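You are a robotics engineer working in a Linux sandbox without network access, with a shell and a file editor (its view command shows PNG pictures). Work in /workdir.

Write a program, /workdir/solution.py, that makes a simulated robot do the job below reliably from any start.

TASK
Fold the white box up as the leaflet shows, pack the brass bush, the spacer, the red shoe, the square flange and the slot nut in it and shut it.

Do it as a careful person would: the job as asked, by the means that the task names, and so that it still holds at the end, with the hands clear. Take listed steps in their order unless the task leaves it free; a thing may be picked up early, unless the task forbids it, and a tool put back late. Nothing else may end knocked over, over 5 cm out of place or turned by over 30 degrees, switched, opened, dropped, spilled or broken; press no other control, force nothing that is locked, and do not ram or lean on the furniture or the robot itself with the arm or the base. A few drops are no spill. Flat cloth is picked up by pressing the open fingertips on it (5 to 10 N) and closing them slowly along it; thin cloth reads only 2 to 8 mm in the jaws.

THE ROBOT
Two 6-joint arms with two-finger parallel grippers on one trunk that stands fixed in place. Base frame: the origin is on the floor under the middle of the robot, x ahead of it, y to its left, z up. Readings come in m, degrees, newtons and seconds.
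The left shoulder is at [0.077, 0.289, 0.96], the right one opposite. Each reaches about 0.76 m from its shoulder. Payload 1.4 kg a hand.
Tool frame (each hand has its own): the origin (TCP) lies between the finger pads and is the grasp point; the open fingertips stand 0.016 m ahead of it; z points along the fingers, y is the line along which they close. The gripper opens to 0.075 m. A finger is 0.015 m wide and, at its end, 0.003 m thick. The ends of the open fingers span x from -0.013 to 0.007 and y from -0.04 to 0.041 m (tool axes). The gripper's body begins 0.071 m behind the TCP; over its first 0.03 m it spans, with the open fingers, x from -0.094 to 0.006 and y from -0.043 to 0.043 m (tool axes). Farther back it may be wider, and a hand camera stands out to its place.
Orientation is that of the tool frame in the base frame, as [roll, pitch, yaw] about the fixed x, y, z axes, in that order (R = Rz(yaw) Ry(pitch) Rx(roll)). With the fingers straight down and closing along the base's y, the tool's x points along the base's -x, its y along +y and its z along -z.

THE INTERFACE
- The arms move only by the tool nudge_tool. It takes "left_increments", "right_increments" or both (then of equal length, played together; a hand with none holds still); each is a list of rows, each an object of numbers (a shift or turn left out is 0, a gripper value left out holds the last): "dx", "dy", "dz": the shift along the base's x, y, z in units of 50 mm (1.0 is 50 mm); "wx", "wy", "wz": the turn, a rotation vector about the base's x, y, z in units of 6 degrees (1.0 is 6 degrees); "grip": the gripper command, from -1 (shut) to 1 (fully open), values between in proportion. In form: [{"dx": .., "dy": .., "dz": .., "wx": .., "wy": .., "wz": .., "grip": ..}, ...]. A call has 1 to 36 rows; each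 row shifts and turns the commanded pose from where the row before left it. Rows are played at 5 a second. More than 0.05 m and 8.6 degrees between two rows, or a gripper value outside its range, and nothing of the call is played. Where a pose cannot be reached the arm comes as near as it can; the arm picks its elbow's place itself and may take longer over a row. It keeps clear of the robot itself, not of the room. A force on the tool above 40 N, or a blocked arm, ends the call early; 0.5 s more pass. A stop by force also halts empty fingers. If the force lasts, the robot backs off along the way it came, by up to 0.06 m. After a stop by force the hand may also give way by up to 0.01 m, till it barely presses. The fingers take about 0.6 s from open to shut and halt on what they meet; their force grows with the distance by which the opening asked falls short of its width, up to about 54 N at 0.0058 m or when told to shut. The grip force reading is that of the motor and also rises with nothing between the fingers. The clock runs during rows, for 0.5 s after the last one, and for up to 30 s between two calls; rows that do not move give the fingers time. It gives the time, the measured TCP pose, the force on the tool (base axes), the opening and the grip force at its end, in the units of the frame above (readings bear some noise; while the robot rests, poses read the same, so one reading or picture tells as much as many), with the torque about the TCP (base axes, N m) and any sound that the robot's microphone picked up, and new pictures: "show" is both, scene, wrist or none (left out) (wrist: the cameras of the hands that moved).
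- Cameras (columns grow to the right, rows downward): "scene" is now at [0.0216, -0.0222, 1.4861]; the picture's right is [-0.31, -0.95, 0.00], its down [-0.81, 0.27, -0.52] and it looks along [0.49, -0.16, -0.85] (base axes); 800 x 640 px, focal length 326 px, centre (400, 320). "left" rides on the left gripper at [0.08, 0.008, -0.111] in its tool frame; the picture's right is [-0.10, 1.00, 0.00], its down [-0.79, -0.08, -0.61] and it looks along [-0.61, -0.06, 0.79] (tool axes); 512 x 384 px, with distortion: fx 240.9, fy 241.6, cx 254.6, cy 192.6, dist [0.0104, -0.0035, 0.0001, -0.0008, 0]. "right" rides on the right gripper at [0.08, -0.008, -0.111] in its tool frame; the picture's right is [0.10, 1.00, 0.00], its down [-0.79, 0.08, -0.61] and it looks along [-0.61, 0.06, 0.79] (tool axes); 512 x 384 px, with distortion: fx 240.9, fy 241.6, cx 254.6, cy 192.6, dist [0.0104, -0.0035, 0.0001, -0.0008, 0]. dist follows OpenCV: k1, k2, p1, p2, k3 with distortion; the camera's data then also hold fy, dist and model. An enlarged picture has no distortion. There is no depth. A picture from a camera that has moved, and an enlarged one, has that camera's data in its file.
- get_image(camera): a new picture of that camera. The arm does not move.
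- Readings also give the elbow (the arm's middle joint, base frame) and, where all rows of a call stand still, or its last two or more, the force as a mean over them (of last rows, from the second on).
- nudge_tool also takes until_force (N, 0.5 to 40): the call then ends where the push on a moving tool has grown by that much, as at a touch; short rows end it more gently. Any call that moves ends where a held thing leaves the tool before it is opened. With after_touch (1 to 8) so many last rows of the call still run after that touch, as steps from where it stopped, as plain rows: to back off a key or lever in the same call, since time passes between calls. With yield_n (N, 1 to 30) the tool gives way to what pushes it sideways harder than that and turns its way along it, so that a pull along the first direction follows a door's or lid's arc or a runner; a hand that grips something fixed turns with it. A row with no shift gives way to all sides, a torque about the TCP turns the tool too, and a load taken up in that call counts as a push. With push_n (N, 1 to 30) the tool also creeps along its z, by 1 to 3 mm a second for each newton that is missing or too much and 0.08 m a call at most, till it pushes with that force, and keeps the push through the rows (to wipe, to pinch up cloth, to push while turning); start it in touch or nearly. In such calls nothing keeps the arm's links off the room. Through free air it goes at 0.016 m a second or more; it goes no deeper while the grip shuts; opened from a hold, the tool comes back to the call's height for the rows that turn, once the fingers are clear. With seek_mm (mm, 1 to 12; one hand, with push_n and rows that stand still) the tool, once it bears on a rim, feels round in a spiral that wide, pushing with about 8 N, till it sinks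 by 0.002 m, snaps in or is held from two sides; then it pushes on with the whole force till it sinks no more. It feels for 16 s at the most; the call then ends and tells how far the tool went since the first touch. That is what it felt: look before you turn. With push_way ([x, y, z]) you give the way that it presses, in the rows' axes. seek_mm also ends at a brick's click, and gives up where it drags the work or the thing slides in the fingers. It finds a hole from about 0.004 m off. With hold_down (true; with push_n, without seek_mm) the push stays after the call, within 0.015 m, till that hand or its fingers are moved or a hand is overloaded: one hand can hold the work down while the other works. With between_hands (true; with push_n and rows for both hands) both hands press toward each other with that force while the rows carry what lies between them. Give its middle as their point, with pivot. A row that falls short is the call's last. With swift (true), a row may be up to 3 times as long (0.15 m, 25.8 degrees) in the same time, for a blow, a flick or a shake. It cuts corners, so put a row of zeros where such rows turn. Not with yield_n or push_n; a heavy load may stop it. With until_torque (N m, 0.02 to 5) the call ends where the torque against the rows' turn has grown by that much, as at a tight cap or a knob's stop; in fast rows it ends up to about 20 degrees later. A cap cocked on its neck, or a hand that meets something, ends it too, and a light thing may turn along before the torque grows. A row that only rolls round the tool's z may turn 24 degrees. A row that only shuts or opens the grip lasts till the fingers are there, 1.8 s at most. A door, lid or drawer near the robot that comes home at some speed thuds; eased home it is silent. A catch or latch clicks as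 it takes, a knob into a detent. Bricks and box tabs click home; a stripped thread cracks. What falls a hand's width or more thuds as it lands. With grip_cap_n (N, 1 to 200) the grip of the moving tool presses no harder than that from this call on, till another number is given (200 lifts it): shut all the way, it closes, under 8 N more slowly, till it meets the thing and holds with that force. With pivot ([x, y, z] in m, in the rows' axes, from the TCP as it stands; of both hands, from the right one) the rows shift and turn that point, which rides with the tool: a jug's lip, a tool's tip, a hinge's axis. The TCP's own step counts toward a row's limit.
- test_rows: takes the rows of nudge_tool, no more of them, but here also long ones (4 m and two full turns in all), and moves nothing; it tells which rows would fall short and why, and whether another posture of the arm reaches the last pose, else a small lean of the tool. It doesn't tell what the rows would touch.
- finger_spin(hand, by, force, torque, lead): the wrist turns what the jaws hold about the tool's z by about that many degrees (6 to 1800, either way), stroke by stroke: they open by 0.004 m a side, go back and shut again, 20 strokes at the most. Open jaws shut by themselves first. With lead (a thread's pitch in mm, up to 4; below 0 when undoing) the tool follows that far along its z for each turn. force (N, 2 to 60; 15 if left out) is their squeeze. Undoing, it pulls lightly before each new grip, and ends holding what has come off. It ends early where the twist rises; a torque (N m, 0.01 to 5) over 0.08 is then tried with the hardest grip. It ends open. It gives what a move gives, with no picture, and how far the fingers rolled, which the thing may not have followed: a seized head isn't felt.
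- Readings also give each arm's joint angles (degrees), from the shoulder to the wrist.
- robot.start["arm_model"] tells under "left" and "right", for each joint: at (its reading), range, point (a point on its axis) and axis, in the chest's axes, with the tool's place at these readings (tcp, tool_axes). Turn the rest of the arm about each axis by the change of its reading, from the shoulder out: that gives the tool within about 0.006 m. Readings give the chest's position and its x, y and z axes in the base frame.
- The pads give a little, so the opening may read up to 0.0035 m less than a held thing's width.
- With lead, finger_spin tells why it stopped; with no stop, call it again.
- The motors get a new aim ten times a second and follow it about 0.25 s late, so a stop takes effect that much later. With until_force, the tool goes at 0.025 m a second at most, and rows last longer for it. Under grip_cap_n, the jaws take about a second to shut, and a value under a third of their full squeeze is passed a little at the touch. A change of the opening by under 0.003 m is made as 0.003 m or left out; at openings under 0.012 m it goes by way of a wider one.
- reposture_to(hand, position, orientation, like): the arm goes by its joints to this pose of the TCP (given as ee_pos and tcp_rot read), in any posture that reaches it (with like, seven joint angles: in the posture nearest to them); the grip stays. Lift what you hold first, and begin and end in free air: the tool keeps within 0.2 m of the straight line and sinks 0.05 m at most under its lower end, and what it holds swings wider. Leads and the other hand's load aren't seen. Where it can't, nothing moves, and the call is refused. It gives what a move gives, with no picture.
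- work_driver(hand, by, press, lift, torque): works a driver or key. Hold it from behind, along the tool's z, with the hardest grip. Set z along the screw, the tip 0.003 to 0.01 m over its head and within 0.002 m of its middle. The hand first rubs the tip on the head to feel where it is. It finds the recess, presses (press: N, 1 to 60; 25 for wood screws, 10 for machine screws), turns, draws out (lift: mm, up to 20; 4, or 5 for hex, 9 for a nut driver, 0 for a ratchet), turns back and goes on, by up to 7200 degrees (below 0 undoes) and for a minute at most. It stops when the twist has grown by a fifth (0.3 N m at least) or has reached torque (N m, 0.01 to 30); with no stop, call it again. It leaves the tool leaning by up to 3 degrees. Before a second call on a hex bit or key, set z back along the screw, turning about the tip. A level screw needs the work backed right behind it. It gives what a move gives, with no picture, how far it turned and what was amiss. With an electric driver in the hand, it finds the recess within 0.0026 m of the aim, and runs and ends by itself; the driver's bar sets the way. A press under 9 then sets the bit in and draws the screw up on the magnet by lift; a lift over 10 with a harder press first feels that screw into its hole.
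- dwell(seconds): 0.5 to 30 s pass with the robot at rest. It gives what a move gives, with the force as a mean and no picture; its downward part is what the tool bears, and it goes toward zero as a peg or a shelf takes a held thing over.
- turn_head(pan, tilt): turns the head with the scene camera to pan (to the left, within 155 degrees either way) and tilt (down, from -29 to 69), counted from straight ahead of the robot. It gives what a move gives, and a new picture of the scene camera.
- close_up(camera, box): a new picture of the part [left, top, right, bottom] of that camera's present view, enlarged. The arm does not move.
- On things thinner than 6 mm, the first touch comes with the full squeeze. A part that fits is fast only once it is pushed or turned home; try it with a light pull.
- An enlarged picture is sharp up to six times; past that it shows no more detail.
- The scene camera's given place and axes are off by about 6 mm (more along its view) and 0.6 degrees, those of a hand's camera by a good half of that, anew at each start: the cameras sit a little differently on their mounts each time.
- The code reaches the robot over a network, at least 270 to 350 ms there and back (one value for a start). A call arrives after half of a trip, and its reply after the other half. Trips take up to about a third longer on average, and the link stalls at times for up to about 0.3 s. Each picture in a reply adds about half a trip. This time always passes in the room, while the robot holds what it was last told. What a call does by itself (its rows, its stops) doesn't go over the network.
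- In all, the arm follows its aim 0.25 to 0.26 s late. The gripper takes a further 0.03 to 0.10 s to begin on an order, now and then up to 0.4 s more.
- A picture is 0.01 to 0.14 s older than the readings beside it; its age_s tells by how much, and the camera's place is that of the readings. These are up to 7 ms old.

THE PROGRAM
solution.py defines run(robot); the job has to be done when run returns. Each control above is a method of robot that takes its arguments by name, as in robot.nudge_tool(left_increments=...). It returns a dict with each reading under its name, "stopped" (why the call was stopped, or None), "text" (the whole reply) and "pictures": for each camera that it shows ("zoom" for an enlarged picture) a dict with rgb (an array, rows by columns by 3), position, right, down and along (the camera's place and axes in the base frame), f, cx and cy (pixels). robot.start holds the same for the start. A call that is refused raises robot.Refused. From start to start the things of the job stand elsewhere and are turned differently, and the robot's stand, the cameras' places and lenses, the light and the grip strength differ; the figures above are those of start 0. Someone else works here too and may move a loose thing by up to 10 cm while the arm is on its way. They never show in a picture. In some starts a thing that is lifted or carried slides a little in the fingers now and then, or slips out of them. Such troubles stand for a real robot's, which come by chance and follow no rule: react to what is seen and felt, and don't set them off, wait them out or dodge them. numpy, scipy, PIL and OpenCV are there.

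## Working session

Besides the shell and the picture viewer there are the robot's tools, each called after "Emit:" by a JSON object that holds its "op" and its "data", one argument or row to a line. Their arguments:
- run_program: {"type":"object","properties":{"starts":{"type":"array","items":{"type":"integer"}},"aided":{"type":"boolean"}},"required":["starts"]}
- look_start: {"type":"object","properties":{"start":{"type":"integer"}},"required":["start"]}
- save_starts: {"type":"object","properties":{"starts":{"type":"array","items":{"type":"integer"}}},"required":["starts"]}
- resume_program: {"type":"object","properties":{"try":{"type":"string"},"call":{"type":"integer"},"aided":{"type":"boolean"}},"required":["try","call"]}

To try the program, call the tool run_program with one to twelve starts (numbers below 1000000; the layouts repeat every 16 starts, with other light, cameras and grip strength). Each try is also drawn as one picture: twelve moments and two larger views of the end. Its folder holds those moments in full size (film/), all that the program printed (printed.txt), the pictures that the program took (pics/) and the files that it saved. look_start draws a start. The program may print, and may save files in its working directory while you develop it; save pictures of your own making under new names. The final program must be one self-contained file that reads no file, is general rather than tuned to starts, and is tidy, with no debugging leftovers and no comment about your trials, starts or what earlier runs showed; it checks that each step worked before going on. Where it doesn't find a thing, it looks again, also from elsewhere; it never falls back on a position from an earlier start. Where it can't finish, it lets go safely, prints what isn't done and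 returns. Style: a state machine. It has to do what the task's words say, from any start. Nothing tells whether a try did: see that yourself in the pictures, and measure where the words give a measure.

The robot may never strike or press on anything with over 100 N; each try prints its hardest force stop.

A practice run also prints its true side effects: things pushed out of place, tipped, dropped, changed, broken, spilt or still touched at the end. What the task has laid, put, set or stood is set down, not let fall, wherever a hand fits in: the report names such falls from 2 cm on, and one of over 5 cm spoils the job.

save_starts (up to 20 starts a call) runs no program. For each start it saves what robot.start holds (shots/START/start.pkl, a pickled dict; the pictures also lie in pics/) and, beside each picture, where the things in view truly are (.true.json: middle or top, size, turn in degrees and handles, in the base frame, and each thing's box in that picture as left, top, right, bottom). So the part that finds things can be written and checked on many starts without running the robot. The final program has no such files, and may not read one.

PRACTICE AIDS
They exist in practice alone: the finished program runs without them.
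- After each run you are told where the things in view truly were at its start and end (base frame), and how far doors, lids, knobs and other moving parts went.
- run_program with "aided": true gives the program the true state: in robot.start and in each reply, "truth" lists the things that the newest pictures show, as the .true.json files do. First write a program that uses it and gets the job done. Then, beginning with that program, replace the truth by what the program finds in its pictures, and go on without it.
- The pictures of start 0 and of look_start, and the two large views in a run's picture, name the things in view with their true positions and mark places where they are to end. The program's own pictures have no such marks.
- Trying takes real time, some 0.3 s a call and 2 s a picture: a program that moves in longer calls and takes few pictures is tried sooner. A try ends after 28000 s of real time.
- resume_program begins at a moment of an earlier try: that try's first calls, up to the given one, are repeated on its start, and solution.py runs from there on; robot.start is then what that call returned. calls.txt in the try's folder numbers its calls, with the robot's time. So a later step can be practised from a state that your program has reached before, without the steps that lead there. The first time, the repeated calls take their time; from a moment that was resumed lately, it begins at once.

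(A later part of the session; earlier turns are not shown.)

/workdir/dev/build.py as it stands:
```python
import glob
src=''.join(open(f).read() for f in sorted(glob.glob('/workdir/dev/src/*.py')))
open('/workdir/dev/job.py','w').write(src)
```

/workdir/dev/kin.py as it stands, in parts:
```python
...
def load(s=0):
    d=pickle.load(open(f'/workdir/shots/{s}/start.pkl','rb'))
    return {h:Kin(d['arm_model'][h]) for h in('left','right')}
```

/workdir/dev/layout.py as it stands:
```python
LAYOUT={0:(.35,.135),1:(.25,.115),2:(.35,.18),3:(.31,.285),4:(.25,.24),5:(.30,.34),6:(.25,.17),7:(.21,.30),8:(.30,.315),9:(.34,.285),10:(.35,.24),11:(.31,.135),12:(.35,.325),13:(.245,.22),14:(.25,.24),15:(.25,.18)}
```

```bash
cd /workdir; cat dev/src/f_job.py
```

```text
# ------------------------------------------------------------------------------------------ states

class Job(Hands):
    """The states of the job. Each does one step and returns the next state."""

    goal = None

    def survey(self):
        """Finds the blank, the free part of the table and the parts, and picks where to work."""
        for arm in self.arms:
            self.park(arm)
        self.find_table()
        self.goal = Box(np.clip(0.41, self.edge + 0.088, self.edge + 0.18), min(-0.11, self.line - 0.26), 2,
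                        self.box.origin[2])
        self.calibrate(self.right, [(x, y, 110, turn(Z, heading) @ ahead(lean)) for x, y, heading, lean in (
            (-60, -120, 0, 0), (-60, -60, 50, 15), (-90, -40, -30, 15))])
        level = self.box.R.T
        self.calibrate(self.left, [(x, y, 120, level @ turn(Z, heading) @ ahead(lean)) for x, y, heading, lean in (
            (-30, 260, -80, 10), (-90, 190, -45, 20), (-20, 180, -70, 35), (-130, 150, -15, 25))])
        return self.inspect

    def inspect(self):
        """Looks at the box and the parts with the arms out of the way, and picks the step that is due."""
        for arm in self.arms:
            self.park(arm)
        self.locate()
        bent = self.box.angles
        if bent["front"] < 80:
            self.find_parts()
            if self.in_the_way():
                return self.make_room
            if self.off_place():
                return self.place_blank
            steps = ((self.measured, self.measure),
                     (min(bent["far"], bent["near"]) > 80, self.fold_sides),
                     (min(bent["far front ear"], bent["near front ear"]) > 65, self.fold_front_ears),
                     (self.box.slope("top") > 58, self.crease_inner),
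                     (bent["front"] > 12, self.raise_front),
                     (False, self.roll_front))
        elif self.box.slope("back") > 172:
            return None
        elif self.box.slope("back") > 60:
            return self.shut
        else:
            self.find_parts()
            steps = ((not self.off_place(), self.place_blank),
                     (min(bent["far back ear"], bent["near back ear"]) > 76, self.fold_back_ears),
                     (all(bent[name] > FLAPS[name].enough - 3 for name in LID_FLAPS), self.fold_lid_flaps),
                     (all(map(self.packed, PARTS)), self.pack),
                     (False, self.shut))
        return next(state for done, state in steps if not done)

    def in_the_way(self):
        return sorted((name for name, spot in self.parts.items() if spot.p[1] < self.goal.origin[1] + 0.232),
                      key=lambda name: -self.parts[name].p[1])

    def off_place(self):
        x, y, _ = self.box.origin - self.goal.origin
        slack = 1 if self.box.angles["far"] < 45 else 1.6
        return max(-x / 0.008, x / 0.015, abs(y) / 0.015, abs(self.box.yaw - self.goal.yaw) / 4) > slack

    def packed(self, name):
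        return np.all(np.abs(self.box.local(crown(name, self.parts[name])) - (0, -7, 20)) < (75, 70, 25))

    def make_room(self):
        """Sets a part aside that stands where the blank is to be folded."""
        rows = np.arange(self.goal.origin[1] + 0.245, self.line - 0.01, 0.075)[:2]
        places = [vec(x, y, self.table) for y in rows for x in self.edge + 0.036 + 0.012 * np.arange(26)]
        self.set_aside(self.in_the_way(), sorted(places, key=lambda place: abs(place[0] - 0.42) + place[1]))
        return self.inspect

    def place_blank(self):
        """Drags the blank to where both arms reach it, or turns it there about a pinned point."""
        pivot = vec(0, 60 if self.box.angles["front"] < 45 else 15, 0)
        shift, spin = self.goal.place(pivot) - self.box.place(pivot), self.goal.yaw - self.box.yaw
        if np.linalg.norm(shift) > 0.02 or abs(spin) < 3:
            self.drag(pivot, shift, 0)
        else:
            self.hold(self.left, *pivot[:2], 4)
            self.drag(pivot, 0 * shift, spin)
            self.rise(self.left, 80)
        return self.inspect

    def measure(self):
        """Learns the errors of both arms in the postures in which they will work."""
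        right, left = (functools.partial(self.inward, arm) for arm in (self.right, self.left))
        self.calibrate(self.right, [
            (0, -230, 90, right(0)), (-90, -200, 80, tilt(-X, 10) @ right(5)), (-90, -60, 110, right(20)),
            (90, -60, 110, tilt(X, 12) @ right(25)), (0, -270, 90, tilt(Y, 15) @ ahead(15))])
        self.calibrate(self.left, [
            (-40, 140, 110, tilt(-Y, 10) @ ahead(15)), (-90, 130, 100, left(10)), (0, 100, 110, left(25)),
            (90, 110, 110, tilt(X, 20) @ left(25)), (0, 80, 100, tilt(-Y, 35) @ ahead(15)),
            (-60, 40, 100, turn(Z, 40) @ left(25)), (0, 150, 80, ahead(25))])
        self.measured = True
        return self.inspect

    def fold_sides(self):
        self.hold(self.left, 0, 66)
        for side in ("far", "near"):
            if self.box.angles[side] < FLAPS[side].enough:
                self.bend(self.right, side, [self.inward(self.right, lean) for lean in (28, 20, 38)])
        self.rise(self.left, 80)
        return self.inspect

    def fold_front_ears(self):
        self.hold(self.right, 0, -60)
        for side in ("far", "near"):
            if self.box.angles[side + " front ear"] < 70:
                self.fold_ear(self.left, side, "front", 152)
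        self.rise(self.right, 80)
        return self.inspect

    def crease_inner(self):
        """Stands the inner wall up on the front wall, which still lies flat."""
        self.hold(self.right, 0, -60)
        self.bend(self.left, "top", [ahead(lean) for lean in (15, 22, 30, 38)])
        self.rise(self.right, 80)
        return self.inspect

    def raise_front(self):
        """Lifts the front wall by the inner wall, so that a finger can get under it."""
        def way(option, front, gap, clear=0, pull=0):
            base, share = option
            lean = self.box.angles["top"] + self.box.angles["inner"] - 90 + share * front
            R = tilt(Y, lean) @ base
            foot = PANELS["front"].hinge + WALL * (cos(front) * Y + sin(front) * Z)
            return self.box.way(foot + (28 + clear) * (cos(lean) * Z - sin(lean) * Y), R, fingertip(R),
                                pull * (cos(front) * Z - sin(front) * Y), gap)

        arm = self.left
        self.hold(self.right, 0, -25)
        options = [(ahead(lean), share) for share in (0.8, 0.6, 0.4) for lean in (18, 26, 34)]
        option = self.posture(arm, options, lambda option: [way(option, 0, 40, 60), way(option, 0, 40), way(option, 48, 40)])
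        self.approach(arm, way(option, 0, 40, 60))
        self.move(arm, [way(option, 0, 40), way(option, 0, 0)], rest=4, grip_cap_n=20)
        if not 1 < arm.gap < 12:
            raise Setback("the inner wall is not in the jaws")
        self.move(arm, [way(option, front, None, pull=2) for front in (10, 20, 30, 40, 48)], rest=2)
        self.move(arm, [way(option, 35, None), way(option, 22, None)] + [way(option, 22, 40)] * 3
                  + [way(option, 22, 40, 45)], grip_cap_n=200)
        self.rise(arm, 25)
        self.rise(self.right, 80)
        self.box.angles["front"] = 20
        return self.inspect

    def roll_front(self):
        """Pushes the front wall up, rolls the inner wall down over the ears and squeezes its tabs into the slots."""
        def way(base, slant, gap, height, y=82, push=4, down=0, jaws=None):
            R = tilt(-Y, slant) @ base
            return self.box.way(vec(0, y, height), R, fingertip(R, gap / 2), -push * Y - down * Z, gap if jaws is None else jaws)

        arm = self.left
        self.hold(self.right, 0, -60)
        base = self.posture(arm, [ahead(lean) for lean in (10, 18, 26, 34)], lambda R: [
            way(R, 45, OPEN, 3, 130), way(R, 45, OPEN, 44), way(R, 0, 10, 5), way(R, 0, 30, 80)])
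        self.approach(arm, way(base, 45, OPEN, 75, 150, 0))
        self.move(arm, [way(base, 45, OPEN, height, y, push) for y, height, push in (
            (145, 12, 0), (142, 1, 0), (128, 1, 0), (114, 3, 3), (107, 14, 4), (101, 25, 4), (92, 34, 5), (81, 38, 4))],
            step=15, rest=2)
        if self.box.local(arm.finger(OPEN / 2))[1] > 102:
            raise Setback("the front wall has not come up")
        self.move(arm, [way(base, 45, gap, 38) for gap in (66, 58, 50, 42)])
        self.move(arm, [way(base, slant, gap, height, down=down) for slant, gap, height, down in (
            (35, 38, 35, 0), (20, 34, 31, 2), (10, 32, 26, 5), (0, 30, 18, 10))], swing=5)
        self.move(arm, [way(base, 0, gap, 14, 83, 1, 14) for gap in (26, 26, 26, 22, 22)])
        self.move(arm, [way(base, 0, 10, 10, 83, 1, 3, jaws=0)], rest=4)
        self.move(arm, [way(base, 0, 24, 10, 90, 0, 0)], rest=3)
        self.rise(arm, 80)
        self.rise(self.right, 80)
        self.box.angles.update({"front": 90, "top": 86, "inner": 94, "far": 89, "near": 89,
                                "far front ear": 90, "near front ear": 90})
        return self.inspect

    def fold_back_ears(self):
        self.clamp()
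        for side in ("far", "near"):
            if self.box.angles[side + " back ear"] < 80:
                self.fold_ear(self.right, side, "back", 156)
        self.unclamp()
        return self.inspect

    def fold_lid_flaps(self):
        """Sets the wings so far in that they enter by themselves; the tuck keeps its spring, which holds the lid."""
        name = next(name for name in LID_FLAPS if self.box.angles[name] < FLAPS[name].enough)
        self.bend(self.right, name, [ahead(lean) for lean in (10, 18, 26)] if name == "tuck" else
                  [self.inward(self.right, lean) for lean in (0, 10, -10)])
        return self.inspect

    def pack(self):
        """Lays one more part in the box; one that no hand can bring there is first fetched nearer."""
        waiting = [name for name in PARTS if not self.packed(name)]
        for name in waiting:
            headings = self.box.yaw + (vec(0, 12, -12) if PARTS[name].round else vec(0))
            if self.transfer(name, [(self.box.place(vec(*PARTS[name].slot, CARD)), headings)]):
                return self.inspect
        self.set_aside(waiting, [self.box.place(vec(x, y, 0)) for y in (160, 200) for x in (-20, 30, -50)])
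        return self.inspect

    def shut(self):
        """Takes the lid over until the wings are in, and holds it there with the right hand."""
        arm, light = self.right, self.box.slope("back") < 112
        if light:
            self.clamp()
        if self.box.slope("back") < 18:
            self.lift_lid()
        rest = min(self.box.slope("back"), 140)
        R = self.posture(arm, [tilt(Y, 34) @ ahead(lean) for lean in (10, 0, 20, 30)],
                         lambda R: [self.on_lid(R, swing, 118) for swing in (rest, 89, 150)])
        start = self.on_lid(R, rest, 118, away=30)
        self.travel(arm, arm.above(start, 70))
        self.move(arm, [start] + [self.on_lid(R, swing, 118, push=swing > 90) for swing in np.arange(rest, 113, 6)],
                  step=15, rest=1)
        if light:
            self.unclamp()
        self.move(arm, [self.on_lid(R, swing, 118, push=1) for swing in np.arange(max(rest, 115), 141, 5)], step=15)
        self.move(arm, [self.on_lid(R, 142, 60, gap, 2) for gap in (0, 15, 30, 45, 60, OPEN, OPEN)]
                  + [self.on_lid(R, 155, reach, OPEN, 2) for reach in (58, 67)], step=10, rest=2)
        self.box.angles.update({"back": 90, "lid": 61, "far back ear": 90, "near back ear": 90})
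        self.locate()
        return self.tuck_in

    def lift_lid(self):
        """Lifts the lid by its far wing, so that a finger can get under it."""
        def way(R, angle, gap, height=0):
            along, up = sin(angle) * Z - cos(angle) * Y, cos(angle) * Z + sin(angle) * Y
            return self.box.way(PANELS["back"].hinge + 79 * X + 150 * along + 22 * up + height * Z, R, vec(0, 0, 8), gap=gap)

        arm, first = self.right, self.box.angles["back"]
        options = [tilt(X, tip) @ self.inward(arm, lean) for tip in (5, 10) for lean in (10, 0, 20)]
        R = self.posture(arm, options, lambda R: [way(R, 0, 30), way(R, 0, 30, 70), way(R, 65, 30), way(R, 65, 30, 50)])
        self.approach(arm, way(R, first, 30, 70))
        self.move(arm, [way(R, first, 30)] * 2 + [way(R, first, 0)], rest=5, grip_cap_n=8)
        if not 1 < arm.gap < 12:
            raise Setback("the wing is not in the jaws")
        self.move(arm, [way(R, angle, None) for angle in np.arange(first + 5, 70, 6)], step=15, rest=1)
        self.move(arm, [way(R, angle, None) for angle in range(60, 30, -6)] + [way(R, 32, 30)] * 3, step=15, grip_cap_n=200)
        self.rise(arm, 90)
        self.park(arm)
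        self.box.angles.update(back=22, lid=4)
        self.locate()

    def tuck_in(self):
        """The left fingers fold the tuck down by its edge and guide it in, while the right hand presses the lid."""
        def guide(R, y, z, push=0):
            return self.box.way(vec(0, y, z), R, fingertip(R, -3), -push * Y, 0)

        def straddle(swing, push, backing):
            return self.on_lid(tilt(Y, 0.8 * (155 - swing)) @ base, swing, 67 + 0.15 * (swing - 155), OPEN, push, 0, backing)

        arm, swing, base = self.left, np.clip(self.box.slope("back"), 146, 160), self.box.R.T @ self.right.aim.R
        crease = PANELS["back"].hinge + WALL * Z + LID * turn(-X, swing) @ -Y
        slopes = np.linspace(swing + self.box.angles["tuck"], 275, 7)
        path = [crease + FLAPS["tuck"].length * turn(-X, slope) @ -Y - 13 * Z for slope in slopes]
        R = self.posture(arm, [tilt(-Y, 25) @ ahead(lean) for lean in (18, 26, 34)],
                         lambda R: [guide(R, 120, 110), guide(R, 60, 55)])
        self.travel(arm, guide(R, path[0][1] + 25, path[0][2]))
        self.move(arm, [guide(R, y, z, push) for (_, y, z), push in zip(path, np.linspace(0, 3, 7))], step=8, rest=2,
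                  along=[straddle(swing + 3, push, push - 1) for push in np.linspace(2, 3.5, 7)])
        self.move(arm, [guide(R, y, z, 3) for y, z in ((58, 64), (61, 60), (64, 59), (69, 59))], step=8, rest=2,
                  along=[straddle(swing, 6, 2.5) for swing in (163, 167, 171, 174)])
        self.move(arm, [guide(R, 78, 60), guide(R, 95, 66)], along=[straddle(174, 4, 1), straddle(175, 4, 0)])
        self.move(self.right, [straddle(180, 5, 0)], rest=3)
        self.rise(self.right, 60)
        self.rise(arm, 60)
        self.box.angles.update(back=88, lid=92, tuck=88)
        return self.inspect

    def recover(self):
        self.let_go()
        return self.inspect if self.goal else self.survey


def run(robot):
    job, visits = Job(robot), Counter()
    state = job.survey
    while state:
        visits[state.__name__] += 1
        try:
            state = state()
        except Setback as trouble:
            print(f"{state.__name__}: {trouble}")
            state = job.recover
```

```bash
cd /workdir; cat dev/harness.py; cat dev/show.sh
```

```text
"""Development harness: checkpoints, truth log, optional truth in place of vision."""
import sys,pickle,os,traceback,time
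sys.path.insert(0,'/workdir/dev')
exec(open('/workdir/dev/build.py').read())
import job
from job import *
np.set_printoptions(precision=1,suppress=True,linewidth=200)
TRUE={'front wall':'front','wall top':'top','inner wall':'inner','back wall':'back','lid':'lid','left side':'far','right side':'near','left front ear':'far front ear','right front ear':'near front ear','left back ear':'far back ear','right back ear':'near back ear','left lid wing':'far wing','right lid wing':'near wing','lid flap':'tuck'}
SHORT={'far front ear':'fF','near front ear':'nF','far back ear':'fB','near back ear':'nB','far wing':'fW','near wing':'nW'}
KNOWN={'time_s','stopped','text','pictures','truth','heard','chest position','chest axes','head pan, tilt'}
class Tap:
    def __init__(s,robot,n=0): s.r=robot; s.n=n; s.start=robot.start; s.Refused=robot.Refused; s.T={}; s.last=robot.start; s.shots=[]; s.calls=[]; s.sounds=''; s.note(robot.start)
    def note(s,r):
        s.now={x['name'].replace('white box ',''):x for x in r.get('truth') or []}; s.T.update(s.now)
    def __getattr__(s,k):
        def f(**a):
            r=getattr(s.r,k)(**a); s.n+=1; s.note(r); s.sounds+=str(r.get('heard') or '')+(' STOP:'+r['stopped'][11:70] if r.get('stopped') else '')
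            if 'left_ee_pos' in r: s.last=r
            odd=[x for x in r if x not in KNOWN and not x.startswith(('left_','right_')) and 'allow' not in x and r[x]] 
            if odd: s.sounds+=' KEYS:'+str({x:str(r[x])[:200] for x in odd})
            s.calls.append((k,a,r['text']))
            return r
        return f
LOG=None
LAYOUT={}
exec(open('/workdir/dev/layout.py').read())
def log(*a): print(*a,file=LOG,flush=True)
class Dev(Job):
    truthful=True; table=.74; lost=.095
    def angles(s,fresh=True):
        T=s.robot.now if fresh else s.robot.T
        return {TRUE.get(n,n):t['now'] for n,t in T.items() if 'now' in t}
    def true_box(s):
        T=s.robot.T; b=T['white box']; yaw=wrap(b['yaw']-180); now=s.robot.now
        P=[(PANELS[TRUE[n]].hinge[:2]*([1,1]),np.array(now[n]['pivot'][:2])) for n in('front wall','back wall','left side','right side') if n in now]
        if len(P)>1:
            a=np.array([p for p,_ in P]); c=np.array([p for _,p in P])*1000; a0=a-a.mean(0); c0=c-c.mean(0)
            y=np.degrees(np.arctan2((a0[:,0]*c0[:,1]-a0[:,1]*c0[:,0]).sum(),(a0*c0).sum())); yaw=yaw+np.clip(y-yaw,-.5,.5)*.7
        return Box(*b['centre'][:2],yaw,.74,{**dict.fromkeys(PANELS,0.),**s.angles(False)})
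    def brief(s):
        T=s.robot.now; o=''
        if 'white box' in T and s.box: b=T['white box']; d=s.box.local(np.array(b['centre'])).round().astype(int); y=wrap(b['yaw']-180-s.box.yaw); o=(f"box{d} {y:.0f}" if abs(d).max()>1 or abs(y)>1 else '')+(f" tilt{b['tilt']}" if b['tilt'] else '')
        A=s.angles(); old=s.__dict__.setdefault('seen',{})
        o+=' '+' '.join(f'{SHORT.get(n,n)}={v:.0f}' for n,v in A.items() if abs(v-old.get(n,0))>.7)
        old.update({n:v for n,v in A.items() if abs(v-old.get(n,0))>.7})
        return o
    def play(s,commands,**k):
        f=sys._getframe(1)
        if f.f_code.co_name=='move': f=f.f_back
        name=f.f_code.co_name; n=s.fine.get(name,999)
        def show(arm):
            p=arm.pose(); J=arm.chain(arm.q)[3]; fl=J@(arm.FLEX*arm.torques()); p=Way(p.p-fl[:3],exp_rot(-fl[3:])@p.R); b=s.box or Box(0,0,0,.74); snd=s.robot.sounds; s.robot.sounds=''
            tips=sorted([b.local(p.p+p.R@fingertip(p.R,y*arm.gap/2)/1000).round().astype(int) for y in((-1,1) if arm.gap>8 else (0,))],key=lambda t:t[2])
            log(s.robot.n,f'{name}:{f.f_lineno}',arm.name[0],*tips,f"g{arm.gap:.1f}"+(f"/{s.robot.last[arm.name+'_grip_force']:.0f}" if 0.5<arm.gap<74 else ''),'F',(arm.effort()@b.R).round().astype(int),f"ft{np.linalg.norm(s.robot.last[arm.name+'_ft_force']):.0f}",s.brief(),snd,f'APART {s.apart():.0f}'*int(s.apart()<20))
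            if name in s.probe: s.err(arm)
        for i in range(0,len(commands),n):
            try: super().play(commands[i:i+n],**k)
            finally:
                if not(name in('travel','rise') and s.quiet):
                    if s.film and s.box and name in s.film: s.peek()
                    [show(a) for a in commands[0] if f.f_code.co_name!='play']
            if any(np.linalg.norm(a.read[0]-a.command[0])>s.lost for a in commands[0]): raise RuntimeError('lost command')
    def anchor(s,arm):
        lag=lambda:np.r_[1000*(arm.read[0]-arm.command[0]),np.degrees(log_rot(arm.read[1]@arm.command[1].T))]
        a=lag(); t=s.robot.last['time_s']; super().anchor(arm); log(s.robot.n,'anchor',arm.name,a,lag(),round(s.robot.last['time_s']-t,1))
    def apart(s):
        H=s.hulls(); axes=np.vstack([np.eye(3),s.left.pose().R.T,s.right.pose().R.T]).T
        return 1000*min(np.maximum((a@axes).min(0)-(b@axes).max(0),(b@axes).min(0)-(a@axes).max(0)).max() for a in H[:5] for b in H[9:14])
    def err(s,arm):
        v=s.hand_view(arm); h=arm.pose(); b=s.true_box()
        x,i,m=v.fit(lambda n:(b,corrected(v.camera,n,h.p+h.R@[0,0,.016])),np.repeat([.03,.008],3),False)
        log('   err',np.degrees(x[:3]),x[3:]*1000@b.R,round(m,2),'sd',1000*np.sqrt(np.diag(np.linalg.inv(i)))[3:])
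    def peek(s,r=.17):
        s.scene_view(s.box.place(vec(*s.focus)),r)
    def keep(s,kind,v):
        s.robot.shots.append(dict(n=s.robot.n,kind=kind,cam=v.camera,hidden=v.hidden,T=dict(s.robot.T),now=list(s.robot.now),box=s.box and (s.box.origin,s.box.yaw,dict(s.box.angles))))
    def locate(s,arm=None):
        if not s.truthful:
            r=super().locate(arm); log(s.robot.n,'locate',s.box.origin*1000,round(s.box.yaw,1),s.brief()); return r
        v=s.hand_view(arm) if arm else s.scene_view(s.box.place(vec(0,-50,0)) if s.box else vec(.45,-.25,.74),.3 if s.box else .45)
        s.keep(arm.name if arm else 'scene',v); b=s.true_box()
        b.angles={**(s.box.angles if s.box else b.angles),**s.angles()}
        s.box=b; log(s.robot.n,'locate',b.origin*1000,round(b.yaw,1),s.brief())
    def find_table(s):
        s.table=.74; s.face(vec(.45,-.1,.74)); s.locate(); s.edge,s.line=LAYOUT[int(os.getcwd().split('start')[-1])%16]
    def true_part(s,name):
        t=s.robot.T[name]; return Spot(vec(*t['centre'][:2],t['foot_top_z'][0]),t['yaw'])
    def find_parts(s):
        v=s.scene_view(); s.keep('parts',v); s.parts={n:s.true_part(n) for n in PARTS}
    def find_part(s,name,arm):
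        v=s.hand_view(arm); s.keep(name,v); s.parts[name]=s.true_part(name); return s.parts[name]
    def posture(s,arm,options,needs):
        o=super().posture(arm,options,needs); m=arm.margin(needs(o))
        if m<10: log('   posture',sys._getframe(1).f_code.co_name,[i for i,x in enumerate(options) if x is o],round(m))
        return o
    def route(s,name,targets):
        t=time.time(); r=super().route(name,targets); log('route',name,r and (r[0].name,r[1],r[2],round(r[3]),round(r[5])),round(time.time()-t,1)); return r
    def check_hand(s,arm):
        x,m=super().check_hand(arm); log(s.robot.n,'hand',arm.name[0],np.degrees(x[:3]),x[3:]*1000,round(m,2)); return x,m
def run(robot,resume=None,stop=None,film=(),focus=(0,30,20),truthful=True,quiet=True,goal=(.44,-.12,2),cls=None,edge=.35,fine={},probe=(),most=999,state=None,setbacks=2):
    global LOG
    LOG=open('log.txt','w'); saves={}; cls=cls or Dev; count=0
    if resume:
        saves=pickle.load(open(f'/workdir/runs/{resume[0]}/saves.pkl','rb')); saves={k:v for k,v in saves.items() if k<=resume[1]}
        name,blob=saves[resume[1]]; j=cls.__new__(cls); j.__dict__.update(pickle.loads(blob)); T=j.robot; j.robot=Tap(robot,resume[1]); j.robot.T={**T,**j.robot.T}
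    else:
        j=cls(Tap(robot)); name='survey'
    [a.__dict__.setdefault('lessons',a.__dict__.get('views')) for a in j.arms]; j.__dict__.setdefault('table',.74); [a.__dict__.setdefault('trim',np.zeros(3)) for a in j.arms]
    name=state or name; j.__dict__.setdefault('clicks',0); [a.__dict__.setdefault('adrift',True) for a in j.arms]; j.fine=fine; j.probe=probe; j.film,j.focus,j.truthful,j.quiet=film,focus,truthful,quiet
    try:
        while name:
            saves[j.robot.n]=(name,pickle.dumps({**{k:v for k,v in j.__dict__.items() if not callable(v)},'robot':j.robot.T})); log('==',name,j.robot.n,j.robot.last.get('time_s')); count+=1
            if count>most: break
            if name==stop: break
            try: nxt=getattr(j,name)(); name=nxt and nxt.__name__
            except Setback as e:
                log('SETBACK',e); print('SETBACK',name,str(e)[:90]); setbacks-=1; name=setbacks>=0 and 'recover'
    except Exception: log(traceback.format_exc()); print('EXCEPTION')
    finally:
        if j.box: j.peek(); log('end',j.angles())
        pickle.dump(saves,open('saves.pkl','wb')); pickle.dump(j.robot.shots,open('shots.pkl','wb')); pickle.dump(j.robot.calls,open('calls.pkl','wb'))
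#!/bin/sh
# compact view of the newest run's log
d=$(ls -d /workdir/runs/${1:-}* | tail -1); grep -v " locate \| anchor " $d/log.txt | cut -c1-150 | sed 's/box\[0 0 [12]\] -\?0//; s/  */ /g; s/\[ /[/g'
```

```bash
cd /workdir; dev/show.sh 094_start1 | head -120
```

```text
== survey 0 0.0
6 hand r [-0.5 -1.9 1. ] [-0.3 -4.2 -5.5] 0.99
8 hand r [-0.6 -0.2 -0.5] [-2. 1.4 1.8] 1.0
10 hand r [0.3 -0.2 0.1] [-3.9 -2.5 0.4] 0.97
13 hand l [0.4 -1.3 -1.9] [-4.6 -4.6 -1.9] 0.98
15 hand l [0.1 -0.6 0.1] [1.5 2.2 0.4] 0.98
17 hand l [0.1 0.1 -0.1] [1.3 0.6 -1.6] 0.98
== inspect 18 48.1
== make_room 20 48.1
route spacer ('left', 28, 0, 3, 0) 4.0
23 transfer:1011 l [110 382 35] [94 444 35] g64.0/0 F [0 0 1] ft1 
25 transfer:1011 l [112 381 6] [96 443 6] g64.0/0 F [1 0 -2] ft5 
26 transfer:1012 l [111 393 7] [101 432 7] g40.6/56 F [0 0 -1] ft2 
27 transfer:1016 l [101 395 65] [90 435 65] g40.6/56 F [-2 0 4] ft9 
29 set_down:1024 l [-95 375 6] [-104 415 6] g40.6/56 F [2 0 -5] ft1 
30 set_down:1026 l [-94 370 5] [-105 420 5] g50.9/0 F [2 0 -4] ft1 
== inspect 31 76.4
== make_room 34 81.6
route slot nut ('left', 21, 0, -115, 0) 0.2
37 transfer:1011 l [-19 343 35] [31 331 35] g50.9/0 F [0 -1 -4] ft2 
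39 transfer:1011 l [-19 343 8] [30 332 8] g50.9/0 F [0 -1 -4] ft2 
40 transfer:1012 l [-10 340 5] [18 334 5] g29.1/56 F [0 0 0] ft2 
41 transfer:1016 l [18 332 62] [-11 339 63] g29.1/56 F [0 1 4] ft3 
43 set_down:1024 l [-146 370 6] [-151 399 6] g29.1/56 F [2 0 -8] ft1 
44 set_down:1026 l [-145 365 6] [-153 403 6] g39.0/0 F [2 0 -8] ft1 
== inspect 45 107.8
== make_room 48 113.0
route square flange ('left', 21, 0, -89, -20) 0.5
51 transfer:1011 l [-55 238 34] [11 254 34] g67.8/0 F [1 -1 -4] ft2 
53 transfer:1011 l [-55 240 6] [11 255 6] g67.8/0 F [1 -1 -4] ft2 
54 transfer:1012 l [-44 241 5] [-1 251 5] g45.1/56 F [0 0 -1] ft3 
55 transfer:1016 l [-47 243 63] [-3 253 63] g45.1/56 F [0 1 6] ft4 
57 set_down:1024 l [12 397 8] [18 442 8] g44.8/55 F [2 0 -6] ft8 
58 set_down:1026 l [12 392 6] [20 447 6] g55.0/0 F [1 0 -3] ft1 
== inspect 59 139.1
== make_room 62 143.8
route brass bush ('right', 21, 0, 45, 0) 2.6
65 transfer:1011 r [97 238 37] [148 205 38] g60.2/0 F [0 1 -2] ft4 
67 transfer:1011 r [96 238 5] [146 205 6] g60.2/0 F [0 0 1] ft8 
68 transfer:1012 r [134 215 7] [111 230 7] g26.9/55 F [0 0 -1] ft3 
69 transfer:1016 r [129 213 66] [106 228 66] g26.9/56 F [-1 -1 8] ft7 
71 set_down:1024 r [-193 361 9] [-199 387 9] g26.9/56 F [1 1 -6] ft6 
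72 set_down:1026 r [-192 356 10] [-200 392 10] g36.8/0 F [1 1 -7] ft1 
== inspect 73 171.5
== place_blank 76 177.7
78 drag:828 r [3 -99 1] g0.0 F [0 0 -16] ft15 
79 drag:830 r [-55 53 3] g0.0 F [-4 9 -20] ft21 box[-58 150 1] 0 
80 drag:831 r [-55 53 3] g0.0 F [-1 0 -19] ft21 box[-58 150 1] 0 
== inspect 81 194.5
== place_blank 84 198.3
87 hold:794 l [0 59 4] g0.0 F [0 0 -5] ft5 
89 drag:828 r [2 -239 2] g0.0 F [0 0 -17] ft17 
90 drag:830 r [70 -229 4] g0.0 F [9 2 -20] ft18 box[16 1 1] 10 
91 drag:831 r [75 -231 4] g0.0 F [-1 0 -20] ft17 box[16 1 1] 10 
== inspect 93 222.0
== measure 97 230.5
99 hand r [0.3 0. -0.4] [-1.1 1.8 -1.6] 1.0
101 hand r [-0.2 -0.4 -0.2] [2.9 -0.1 0.6] 0.97
103 hand r [-0.6 -0.2 -0.1] [-0.3 1.4 0.3] 1.0
105 hand r [-0.3 -0.2 -0.1] [0. 1.4 0.6] 0.99
107 hand r [-0.1 -0.5 -0.1] [-1. 0.4 -2.6] 0.98
110 hand l [-0.3 -0.3 -0.3] [0.9 -0.2 0.1] 1.0
112 hand l [-0.2 -0.3 0.1] [1.7 0.3 -0. ] 0.99
114 hand l [0.1 0.1 -0. ] [0.2 0.1 -0. ] 1.0
116 hand l [0.1 0.1 -0.2] [-1.6 -0.7 0.1] 1.0
118 hand l [0. -0.4 -0.1] [-0.9 -0.3 -1.3] 1.0
120 hand l [0. -0. 0.2] [0.4 -0.7 0.7] 1.0
122 hand l [-0.1 0.1 -0.3] [-0.3 0.7 -1.1] 0.99
== inspect 123 295.4
== fold_sides 125 295.4
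128 hold:794 l [2 63 4] g0.0 F [0 2 -18] ft25 
131 curl:854 r [143 -50 0] [69 -52 5] g73.9/0 F [3 1 -22] ft24 
132 curl:863 r [136 -49 -1] [73 -50 1] g63.4/8 F [-2 -1 -16] ft21 
133 curl:875 r [78 -50 5] [122 -50 33] g52.8/0 F [-7 -1 -12] ft15 far=8 
134 curl:881 r [67 -51 60] [132 -51 98] g74.9 F [1 1 -2] ft2 
137 curl:854 r [138 -47 0] [64 -49 4] g74.2 F [3 0 -18] ft20 
138 curl:863 r [135 -48 0] [70 -50 2] g64.6/7 F [-2 -1 -17] ft15 
139 curl:875 r [75 -49 9] [114 -49 45] g52.5/7 F [-7 -1 -16] ft15 box[-2 0 1] -0 far=65 
140 curl:881 r [63 -51 61] [120 -51 109] g74.6 F [7 3 -8] ft1 box[-2 0 1] -1 far=30 
143 sweep:896 r [142 -49 1] [68 -49 11] g74.6 F [0 0 0] ft1 
144 sweep:897 r [79 -55 19] [4 -55 21] g74.9 F [-7 3 -7] ft8 box[-8 -3 1] -4 front=1 far=93 nF=1 
145 sweep:899 r [78 -55 7] [3 -55 8] g74.9 F [-13 -1 -2] ft10 box[-10 -3 1] -4 
146 sweep:900 r [103 -49 42] [29 -49 52] g74.6 F [0 1 -2] ft5 box[-14 -5 1] -6 far=50 
150 sweep:896 r [141 -51 1] [67 -52 11] g74.6 F [0 1 -2] ft3 
151 sweep:897 r [63 -55 18] [-11 -55 24] g74.9 F [-5 2 -5] ft7 box[-8 -2 1] -4 far=129 fF=-1 
152 sweep:899 r [60 -54 15] [-14 -54 21] g74.9 F [-11 1 -17] ft23 box[-8 -2 1] -4 far=142 fB=-14 fF=-14 
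153 sweep:900 r [102 -53 41] [28 -52 51] g74.6 F [0 1 -2] ft4 box[-8 -2 1] -4 far=76 fB=-4 fF=-4 
157 sweep:896 r [141 -52 3] [67 -52 12] g74.6 F [0 1 -3] ft2 
158 sweep:897 r [61 -49 22] [-13 -50 30] g74.9 F [-5 3 -16] ft12 far=142 fB=-15 fF=-15 
159 sweep:899 r [59 -49 15] [-15 -49 23] g74.9 F [-11 1 -21] ft23 far=149 fB=-35 fF=-36 
160 sweep:900 r [102 -51 42] [28 -50 52] g74.6 F [0 1 -2] ft4 far=86 fB=-29 fF=-29 
167 curl:854 r [-144 -51 -6] [-70 -51 2] g74.6 F [1 3 -9] ft11 STOP:row 7 (right hand): the force on the tool passed its limit KEYS:{'stops
SETBACK a move was stopped (stopped in row 7 (right hand): the force on the tool passed its limit at 44 N (the readings are from after the stop); the 
== recover 167 392.6
168 let_go:1040 l [-4 66 1] [10 69 1] g13.8/0 F [1 4 2] ft3 KEYS:{'stops so far': '1, the hardest at 44 N'} 
170 let_go:1040 r [-143 -50 -6] [-69 -50 3] g74.6 F [0 -1 1] ft2 KEYS:{'stops so far': '1, the hardest at 44 N'} KEYS:{'stops so far': '1, t
== inspect 171 399.4
== place_blank 177 411.8
180 hold:794 l [3 59 2] g0.0 F [0 0 -4] ft6 KEYS:{'stops so far': '1, the hardest at 44 N'} KEYS:{'stops so far': '1, the hardest at 44 N'} KEY
182 drag:828 r [2 -240 2] g0.0 F [-1 0 -18] ft19 KEYS:{'stops so far': '1, the hardest at 44 N'} KEYS:{'stops so far': '1, the
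183 drag:830 r [84 -228 2] g0.0 F [8 2 -17] ft18 box[22 0 1] 12 front=0 far=85 KEYS:{'stops so far': '1, the hardest at 44 N'} 
184 drag:831 r [89 -229 3] g0.0 F [-1 0 -16] ft18 box[22 0 1] 12 KEYS:{'stops so far': '1, the hardest at 44 N'} 
== inspect 186 437.1
== fold_sides 190 445.8
193 hold:794 l [5 60 4] g0.0 F [-1 3 -17] ft20 KEYS:{'stops so far': '1, the hardest at 44 N'} KEYS:{'stops so far': '1, the hardest at 44 N'}
196 curl:854 r [-143 -50 -2] [-70 -52 2] g73.9/0 F [-2 1 -23] ft26 KEYS:{'stops so far': '1, the hardest at 44 N'} KEYS:{'stops so far': '1
197 curl:863 r [-135 -50 1] [-68 -51 3] g66.9/13 F [2 1 -20] ft23 KEYS:{'stops so far': '1, the hardest at 44 N'} 
198 curl:875 r [-72 -54 5] [-120 -53 33] g56.0/0 F [2 2 -20] ft19 near=2 KEYS:{'stops so far': '1, the hardest at 44 N'} 
199 curl:881 r [-66 -49 57] [-131 -49 94] g74.9 F [0 0 1] ft1 KEYS:{'stops so far': '1, the hardest at 44 N'} 
203 curl:854 r [-142 -49 1] [-68 -49 6] g74.9 F [1 2 -6] ft1 KEYS:{'stops so far': '1, the hardest at 44 N'} STOP:row 6 (right hand): the f
SETBACK a move was stopped (stopped in row 6 (right hand): the force on the tool passed its limit at 40 N (the readings are from after the stop); the 
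== recover 203 483.4
204 let_go:1040 l [-3 64 1] [11 64 1] g14.1/0 F [-1 1 2] ft3 KEYS:{'stops so far': '2, the hardest at 44 N'} 
206 let_go:1040 r [-142 -49 1] [-68 -49 6] g74.9 F [0 1 -3] ft2 box[-1 0 2] 0 KEYS:{'stops so far': '2, the hardest at 44 N'} KEYS:{'stops
== inspect 207 490.3
== fold_sides 213 502.9
216 hold:794 l [4 62 3] g0.0 F [-1 3 -16] ft22 KEYS:{'stops so far': '2, the hardest at 44 N'} KEYS:{'stops so far': '2, the hardest at 44 N'}
220 curl:854 r [-144 -49 0] [-69 -50 4] g74.9 F [0 1 -5] ft4 KEYS:{'stops so far': '2, the hardest at 44 N'} STOP:row 7 (right hand): the f
SETBACK a move was stopped (stopped in row 7 (right hand): the force on the tool passed its limit at 42 N (the readings are from after the stop); the 
end {'front': 0.3, 'near': 2.6, 'near back ear': 0.3, 'top': 0.3, 'inner': -0.0, 'far front ear': -29.0, 'far': 85.3, 'near front ear': 0.9, 'back': -
```

```bash
cd /workdir; sed -i "s/and 'allow' not in x and r\[x\]\]/and 'allow' not in x and 'stops so' not in x and r[x]]/" dev/harness.py; python3 - <<'E'
import pickle
c=pickle.load(open('runs/094_start1/calls.pkl','rb'))
for i in (166,195,202):
    k,a,t=c[i]
    print(i+1,k)
    for key in a:
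        if 'incre' in key:
            for r in a[key]: print('  ',{x:round(v*(50 if x[0]=='d' else 6 if x[0]=='w' else 1),1) for x,v in r.items()})
    print(t[:900])
E
cat dev/layout.py; dev/show.sh 094_start8 | sed 's/KEYS.*//' | sed -n '/== measure/,$p' | grep -v " hand "
```

```text
167 nudge_tool
   {'dx': -4.9, 'dy': 17.7, 'dz': -14.2, 'wx': 5.4, 'wy': 1.1, 'wz': 1.4}
   {'dx': -4.9, 'dy': 17.7, 'dz': -14.2, 'wx': 5.4, 'wy': 1.1, 'wz': 1.4}
   {'dx': 0.0, 'dy': 0.0, 'dz': 0.0, 'wx': 0.0, 'wy': 0.0, 'wz': 0.0}
time_s: 392.6
left_ee_pos: [0.4014, -0.0737, 0.7519]
left_tcp_rot: [-174.2, 43.3, 92.9]
left_ft_force: [-2.3, 0.1, 21.8]
left_torque: [-0.17, -0.06, -0.02]
left_finger_gap: 0.0
left_grip_force: 43.4
left_joint angles: [39.5, 51.4, 0.0, 90.7, 9.9, 55.1, -41.0]
left_elbow: [0.2351, 0.1559, 1.125]
right_ee_pos: [0.2671, -0.1797, 0.7513]
right_tcp_rot: [-175.8, 27.0, -102.5]
right_ft_force: [-4.5, -1.9, 9.7]
right_torque: [-0.07, -0.27, -0.08]
right_finger_gap: 0.0746
right_grip_force: 0.0
right_joint angles: [25.1, 12.3, 0.0, 157.0, -9.9, 71.7, -48.0]
right_elbow: [0.1288, -0.2678, 1.2178]
left joints allow a turn about the tool's z of: [70.0, -160.0]
chest position: [-0.0005, -0.0001, 0.9598]
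chest axes: [[1.0, 0.0, 0.0005], [0.0, 1.0, -0.0001], [-0.0005, 0.0001, 1.0]]
head pan, tilt: [-11.8, 59.0]
stops so far: 1, the hardest at 44 N
196 nudge_tool
   {'dx': -9.7, 'dy': 0.8, 'dz': -27.4, 'wx': -0.1, 'wy': -2.0, 'wz': 0.0, 'grip': 1.0}
   {'dx': -9.5, 'dy': 0.4, 'dz': -27.6, 'wx': -0.1, 'wy': -2.0, 'wz': 0.0, 'grip': 1.0}
   {'dx': -0.1, 'dy': 0.0, 'dz': -11.4, 'wx': 0.0, 'wy': -0.0, 'wz': -0.0, 'grip': 1.0}
   {'dx': -0.0, 'dy': 0.0, 'dz': -9.1, 'wx': 0.0, 'wy': -0.0, 'wz': 0.0, 'grip': 1.0}
   {'dx': -0.1, 'dy': 0.0, 'dz': -9.1, 'wx': 0.0, 'wy': -0.0, 'wz': 0.0, 'grip': 1.0}
   {'dx': -0.0, 'dy': -0.0, 'dz': -0.0, 'wx': -0.0, 'wy': 0.0, 'wz': 0.0, 'grip': 1.0}
   {'dx': -7.1, 'dy': -3.2, 'dz': -0.7, 'wx': -0.9, 'wy': 1.7, 'wz': -0.5}
   {'dx': -7.2, 'dy': -3.3, 'dz': -0.5, 'wx': -0.9, 'wy': 1.7, 'wz': -0.5}
   {'dx': -7.2, 'dy': -3.3, 'dz': -0.3, 'wx': -0.9, 'wy': 1.7, 'wz': -0.5}
   {'dx': -7.3, 'dy': -3.3, 'dz': -0.1, 'wx': -0.9, 'wy': 1.7, 'wz': -0.5}
   {'dx': 0.0, 'dy': 0.0, 'dz': 0.0, 'wx': 0.0, 'wy': 0.0, 'wz': 0.0}
time_s: 465.2
left_ee_pos: [0.4064, -0.0797, 0.7521]
left_tcp_rot: [-176.2, 41.9, 92.4]
left_ft_force: [1.3, 1.6, 19.8]
left_torque: [-0.12, -0.1, 0.09]
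left_finger_gap: 0.0
left_grip_force: 43.2
left_joint angles: [40.4, 52.1, 0.0, 88.7, 10.6, 57.8, -40.2]
left_elbow: [0.2337, 0.1521, 1.1219]
right_ee_pos: [0.2925, -0.2107, 0.7524]
right_tcp_rot: [178.9, 26.9, -95.0]
right_ft_force: [4.7, -3.0, 25.0]
right_torque: [0.14, 0.77, 0.17]
right_finger_gap: 0.0739
right_grip_force: 0.0
right_joint angles: [12.9, 17.8, 0.0, 145.6, 8.8, 64.1, -70.5]
right_elbow: [0.158, -0.2779, 1.211]
right joints allow a turn about the tool's z of: [200.0, -40.0]
chest position: [-0.0005, 0.0, 0.9598]
chest axes: [[1.0, 0.0, 0.0004], [0.0, 1.0, -0.0002], [-0.0004, 0.0002, 1.0]]
head pan, tilt: [-11.8, 59.0]
stops so far: 1, the hardest at 44 N
203 nudge_tool
   {'dx': -9.2, 'dy': 16.8, 'dz': -13.8, 'wx': 4.6, 'wy': 1.9, 'wz': 0.9}
   {'dx': -9.2, 'dy': 16.8, 'dz': -13.8, 'wx': 4.6, 'wy': 1.9, 'wz': 0.9}
   {'dx': 0.0, 'dy': 0.0, 'dz': 0.0, 'wx': 0.0, 'wy': 0.0, 'wz': 0.0}
time_s: 483.4
left_ee_pos: [0.408, -0.0809, 0.7532]
left_tcp_rot: [-177.4, 42.3, 91.4]
left_ft_force: [-1.3, -0.1, 16.2]
left_torque: [-0.18, -0.08, -0.06]
left_finger_gap: 0.0
left_grip_force: 43.5
left_joint angles: [40.5, 51.9, 0.0, 89.2, 9.6, 58.0, -40.5]
left_elbow: [0.233, 0.1519, 1.1229]
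right_ee_pos: [0.2995, -0.2068, 0.7567]
right_tcp_rot: [-178.4, 28.1, -91.8]
right_ft_force: [0.0, -0.5, 0.9]
right_torque: [0.01, 0.04, 0.04]
right_finger_gap: 0.0749
right_grip_force: 0.1
right_joint angles: [13.0, 16.9, 0.0, 145.6, 8.1, 63.4, -72.6]
right_elbow: [0.154, -0.278, 1.213]
left joints allow a turn about the tool's z of: [70.0, -160.0]
chest position: [-0.0003, -0.0002, 0.9598]
chest axes: [[1.0, 0.0, 0.0002], [0.0, 1.0, 0.0], [-0.0002, 0.0, 1.0]]
head pan, tilt: [-11.8, 59.0]
stops so far: 2, the hardest at 44 N
LAYOUT={0:(.35,.135),1:(.25,.115),2:(.35,.18),3:(.31,.285),4:(.25,.24),5:(.30,.34),6:(.25,.17),7:(.21,.30),8:(.30,.315),9:(.34,.285),10:(.35,.24),11:(.31,.135),12:(.35,.325),13:(.245,.22),14:(.25,.24),15:(.25,.18)}
== measure 45 114.8
== inspect 71 175.4
== fold_sides 73 175.4
76 hold:794 l [3 63 4] g0.0 F [-1 2 -18] ft23 
79 curl:854 r [139 -48 1] [66 -49 6] g73.9/0 F [3 0 -20] ft23 
80 curl:863 r [140 -47 0] [73 -48 2] g67.3/13 F [-3 -1 -17] ft18 
81 curl:875 r [74 -48 3] [124 -49 34] g58.4/0 F [-10 -3 -8] ft15 far=7 
82 curl:881 r [65 -54 57] [129 -54 95] g74.9 F [-2 0 3] ft2 
85 curl:854 r [140 -50 -1] [66 -51 5] g74.2 F [3 0 -20] ft23 
86 curl:863 r [138 -48 -1] [72 -50 1] g66.0/7 F [-2 -1 -16] ft19 
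87 curl:875 r [76 -49 7] [116 -49 43] g53.8/7 F [-12 -2 -10] ft15 far=65 
88 curl:881 r [66 -51 60] [123 -51 108] g74.9 F [0 1 -1] ft3 far=30 
91 sweep:896 r [141 -51 0] [66 -51 11] g74.9 F [0 1 -1] ft1 
92 sweep:897 r [77 -56 16] [2 -56 19] g74.9 F [-7 2 -4] ft7 box[-10 -3 1] -5 front=1 far=93 nF=1 
93 sweep:899 r [77 -55 7] [3 -55 9] g74.9 F [-13 -1 -5] ft12 box[-11 -3 1] -5 far=94 
94 sweep:900 r [102 -52 40] [28 -52 50] g74.9 F [0 1 -1] ft5 box[-13 -3 1] -6 far=51 
98 sweep:896 r [141 -50 2] [67 -50 12] g74.9 F [0 1 -2] ft1 
99 sweep:897 r [69 -52 18] [-5 -53 24] g74.9 F [-6 2 -7] ft8 box[-11 -2 1] -5 far=109 fF=-1 
100 sweep:899 r [63 -52 11] [-11 -52 18] g74.9 F [-11 0 -15] ft18 box[-11 -2 1] -5 far=137 fB=-5 fF=-5 
101 sweep:900 r [102 -53 41] [28 -52 51] g74.9 F [0 1 -2] ft5 box[-11 -2 1] -5 far=73 fB=-1 fF=-1 
105 sweep:896 r [142 -51 0] [68 -51 10] g74.9 F [0 1 -2] ft5 
106 sweep:897 r [56 -53 21] [-18 -52 31] g74.9 F [-4 2 -12] ft12 box[-6 -1 1] -3 fB=-8 far=139 fF=-8 
107 sweep:899 r [52 -52 14] [-22 -51 24] g74.9 F [-10 1 -22] ft25 box[-6 -1 1] -3 fB=-31 far=148 fF=-31 
108 sweep:900 r [104 -52 42] [30 -51 52] g74.9 F [-1 2 -4] ft3 box[-6 -1 1] -3 far=84 fB=-24 fF=-24 
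112 sweep:896 r [144 -50 0] [70 -51 10] g74.9 F [0 1 -3] ft2 
113 sweep:897 r [75 -63 17] [0 -62 21] g74.9 F [-7 4 -4] ft7 box[-10 -1 11] -5 tilt7 front=7 far=96 back=-2 nF=6 
114 sweep:899 r [55 -69 3] [-20 -67 12] g74.9 F [-10 3 -7] ft10 box[-23 1 1] -12 front=1 far=104 back=0 nF=1 
115 sweep:900 r [102 -51 40] [28 -50 50] g74.9 F [0 1 -1] ft4 box[-23 1 1] -12 far=84 
119 sweep:896 r [144 -50 3] [69 -51 13] g74.9 F [-1 2 -7] ft1 
120 sweep:897 r [87 -58 21] [12 -57 21] g74.9 F [-11 4 -3] ft10 box[-2 0 14] -2 tilt9 front=9 back=-1 far=99 nF=9 
121 sweep:899 r [14 -57 10] [89 -58 11] g74.9 F [-17 1 -3] ft17 box[-3 -1 8] -1 tilt5 front=5 back=3 nF=5 
123 sweep:900 r [80 -52 30] [5 -51 35] g74.9 F [0 0 1] ft1 box[-5 -1 1] -1 front=1 far=93 back=-0 nF=1 STOP:row 7 (left hand): the force on the
SETBACK a move was stopped (stopped in row 7 (left hand): the force on the tool passed its limit at 40 N (the readings are from after the stop); the c
== recover 123 284.1
124 let_go:1040 l [4 69 0] [17 75 0] g13.9/0 F [0 4 3] ft4 box[0 4 1] -6 far=92 
126 let_go:1040 r [80 -52 30] [5 -51 35] g74.9 F [0 0 0] ft1 box[-1 5 1] -6 far=91 
== inspect 127 290.5
== place_blank 133 302.0
136 hold:794 l [1 58 2] g0.0 F [0 1 -3] ft7 
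138 drag:828 r [9 -237 -2] g0.0 F [0 0 -5] ft4 
139 drag:830 r [172 -184 2] g0.0 F [7 4 -18] ft15 box[36 9 1] 27 tuck=1 
140 drag:831 r [176 -182 1] g0.0 F [-1 -1 -17] ft19 box[36 9 1] 27 
== inspect 142 329.1
== place_blank 146 337.5
149 hold:794 l [1 58 2] g0.0 F [0 1 -2] ft5 
151 drag:828 r [3 -240 1] g0.0 F [0 0 -16] ft18 
152 drag:830 r [37 -237 2] g0.0 F [9 1 -16] ft18 box[10 0 1] 6 
153 drag:831 r [43 -237 2] g0.0 F [-1 0 -17] ft17 box[10 0 1] 6 
== inspect 155 360.9
== fold_sides 159 369.2
162 hold:794 l [2 62 4] g0.0 F [-1 3 -17] ft19 
165 sweep:896 r [143 -50 0] [69 -50 10] g74.9 F [0 0 -1] ft2 
166 sweep:897 r [52 -54 20] [-22 -53 32] g74.9 F [-4 2 -12] ft11 box[-5 -2 1] -3 fB=-32 far=147 fF=-32 
167 sweep:899 r [48 -53 13] [-27 -52 23] g74.9 F [-9 0 -19] ft23 box[-5 -2 1] -3 fB=-78 far=161 fF=-78 
168 sweep:900 r [102 -50 41] [28 -49 51] g74.9 F [0 1 -2] ft5 box[-5 -2 1] -3 far=90 fB=-39 fF=-39 
174 curl:854 r [-138 -49 -5] [-64 -49 4] g74.9 F [-4 0 -19] ft15 
175 curl:863 r [-133 -49 -3] [-66 -49 3] g68.0/13 F [2 0 -19] ft14 
176 curl:875 r [-72 -50 6] [-122 -49 38] g58.7/7 F [6 -1 -16] ft13 near=52 
177 curl:881 r [-63 -49 58] [-127 -49 97] g74.9 F [1 -1 2] ft1 box[2 0 1] 1 near=23 
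180 sweep:896 r [-142 -50 0] [-68 -49 10] g74.9 F [1 1 -6] ft1 
181 sweep:897 r [-68 -54 18] [7 -55 24] g74.9 F [6 2 -11] ft9 box[12 1 1] 6 near=106 nF=0 
182 sweep:899 r [-72 -59 6] [2 -59 10] g74.9 F [10 -1 -11] ft10 box[15 1 1] 7 near=88 
183 sweep:900 r [-102 -50 39] [-27 -50 49] g74.9 F [0 0 1] ft2 box[17 2 1] 8 near=55 
187 sweep:896 r [-143 -50 -3] [-69 -50 7] g74.9 F [-1 -1 5] ft2 
188 sweep:897 r [-56 -51 20] [18 -51 30] g74.9 F [4 0 -5] ft8 box[10 0 1] 5 near=134 nF=-1 
189 sweep:899 r [-53 -50 16] [22 -50 25] g74.9 F [11 1 -27] ft31 box[10 1 1] 6 near=148 nB=-30 nF=-30 
190 sweep:900 r [-102 -49 39] [-27 -49 49] g74.9 F [0 -1 1] ft3 box[10 1 1] 6 near=80 nB=-21 nF=-21 
194 sweep:896 r [-142 -49 0] [-68 -49 10] g74.9 F [1 1 -3] ft6 
195 sweep:897 r [-46 -49 23] [28 -49 36] g74.9 F [3 1 -9] ft11 box[4 -1 1] 2 nB=-35 near=148 nF=-35 
196 sweep:899 r [-43 -49 15] [31 -49 28] g74.9 F [9 0 -22] ft25 box[4 -1 1] 2 nB=-79 nF=-79 near=162 
197 sweep:900 r [-103 -50 39] [-29 -50 49] g74.9 F [0 0 0] ft3 box[4 -1 1] 2 near=90 nB=-40 nF=-40 
== inspect 201 456.2
== place_blank 205 467.4
208 hold:794 l [-2 59 2] g0.0 F [0 1 -3] ft1 
210 drag:828 r [2 -241 1] g0.0 F [0 0 -14] ft19 
212 drag:830 r [-16 -242 0] g0.0 F [0 0 -1] ft5 box[-4 -1 2] -2 STOP:row 8 (right hand): the force on the tool passed its limit 
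SETBACK a move was stopped (stopped in row 8 (right hand): the force on the tool passed its limit at 40 N (the readings are from after the stop); the 
end {'lid': 0.1, 'front': 1.3, 'top': 0.3, 'tuck': 1.0, 'inner': -0.0, 'far wing': 0.6, 'near front ear': -39.4, 'near wing': 0.5, 'far front ear': -3
```

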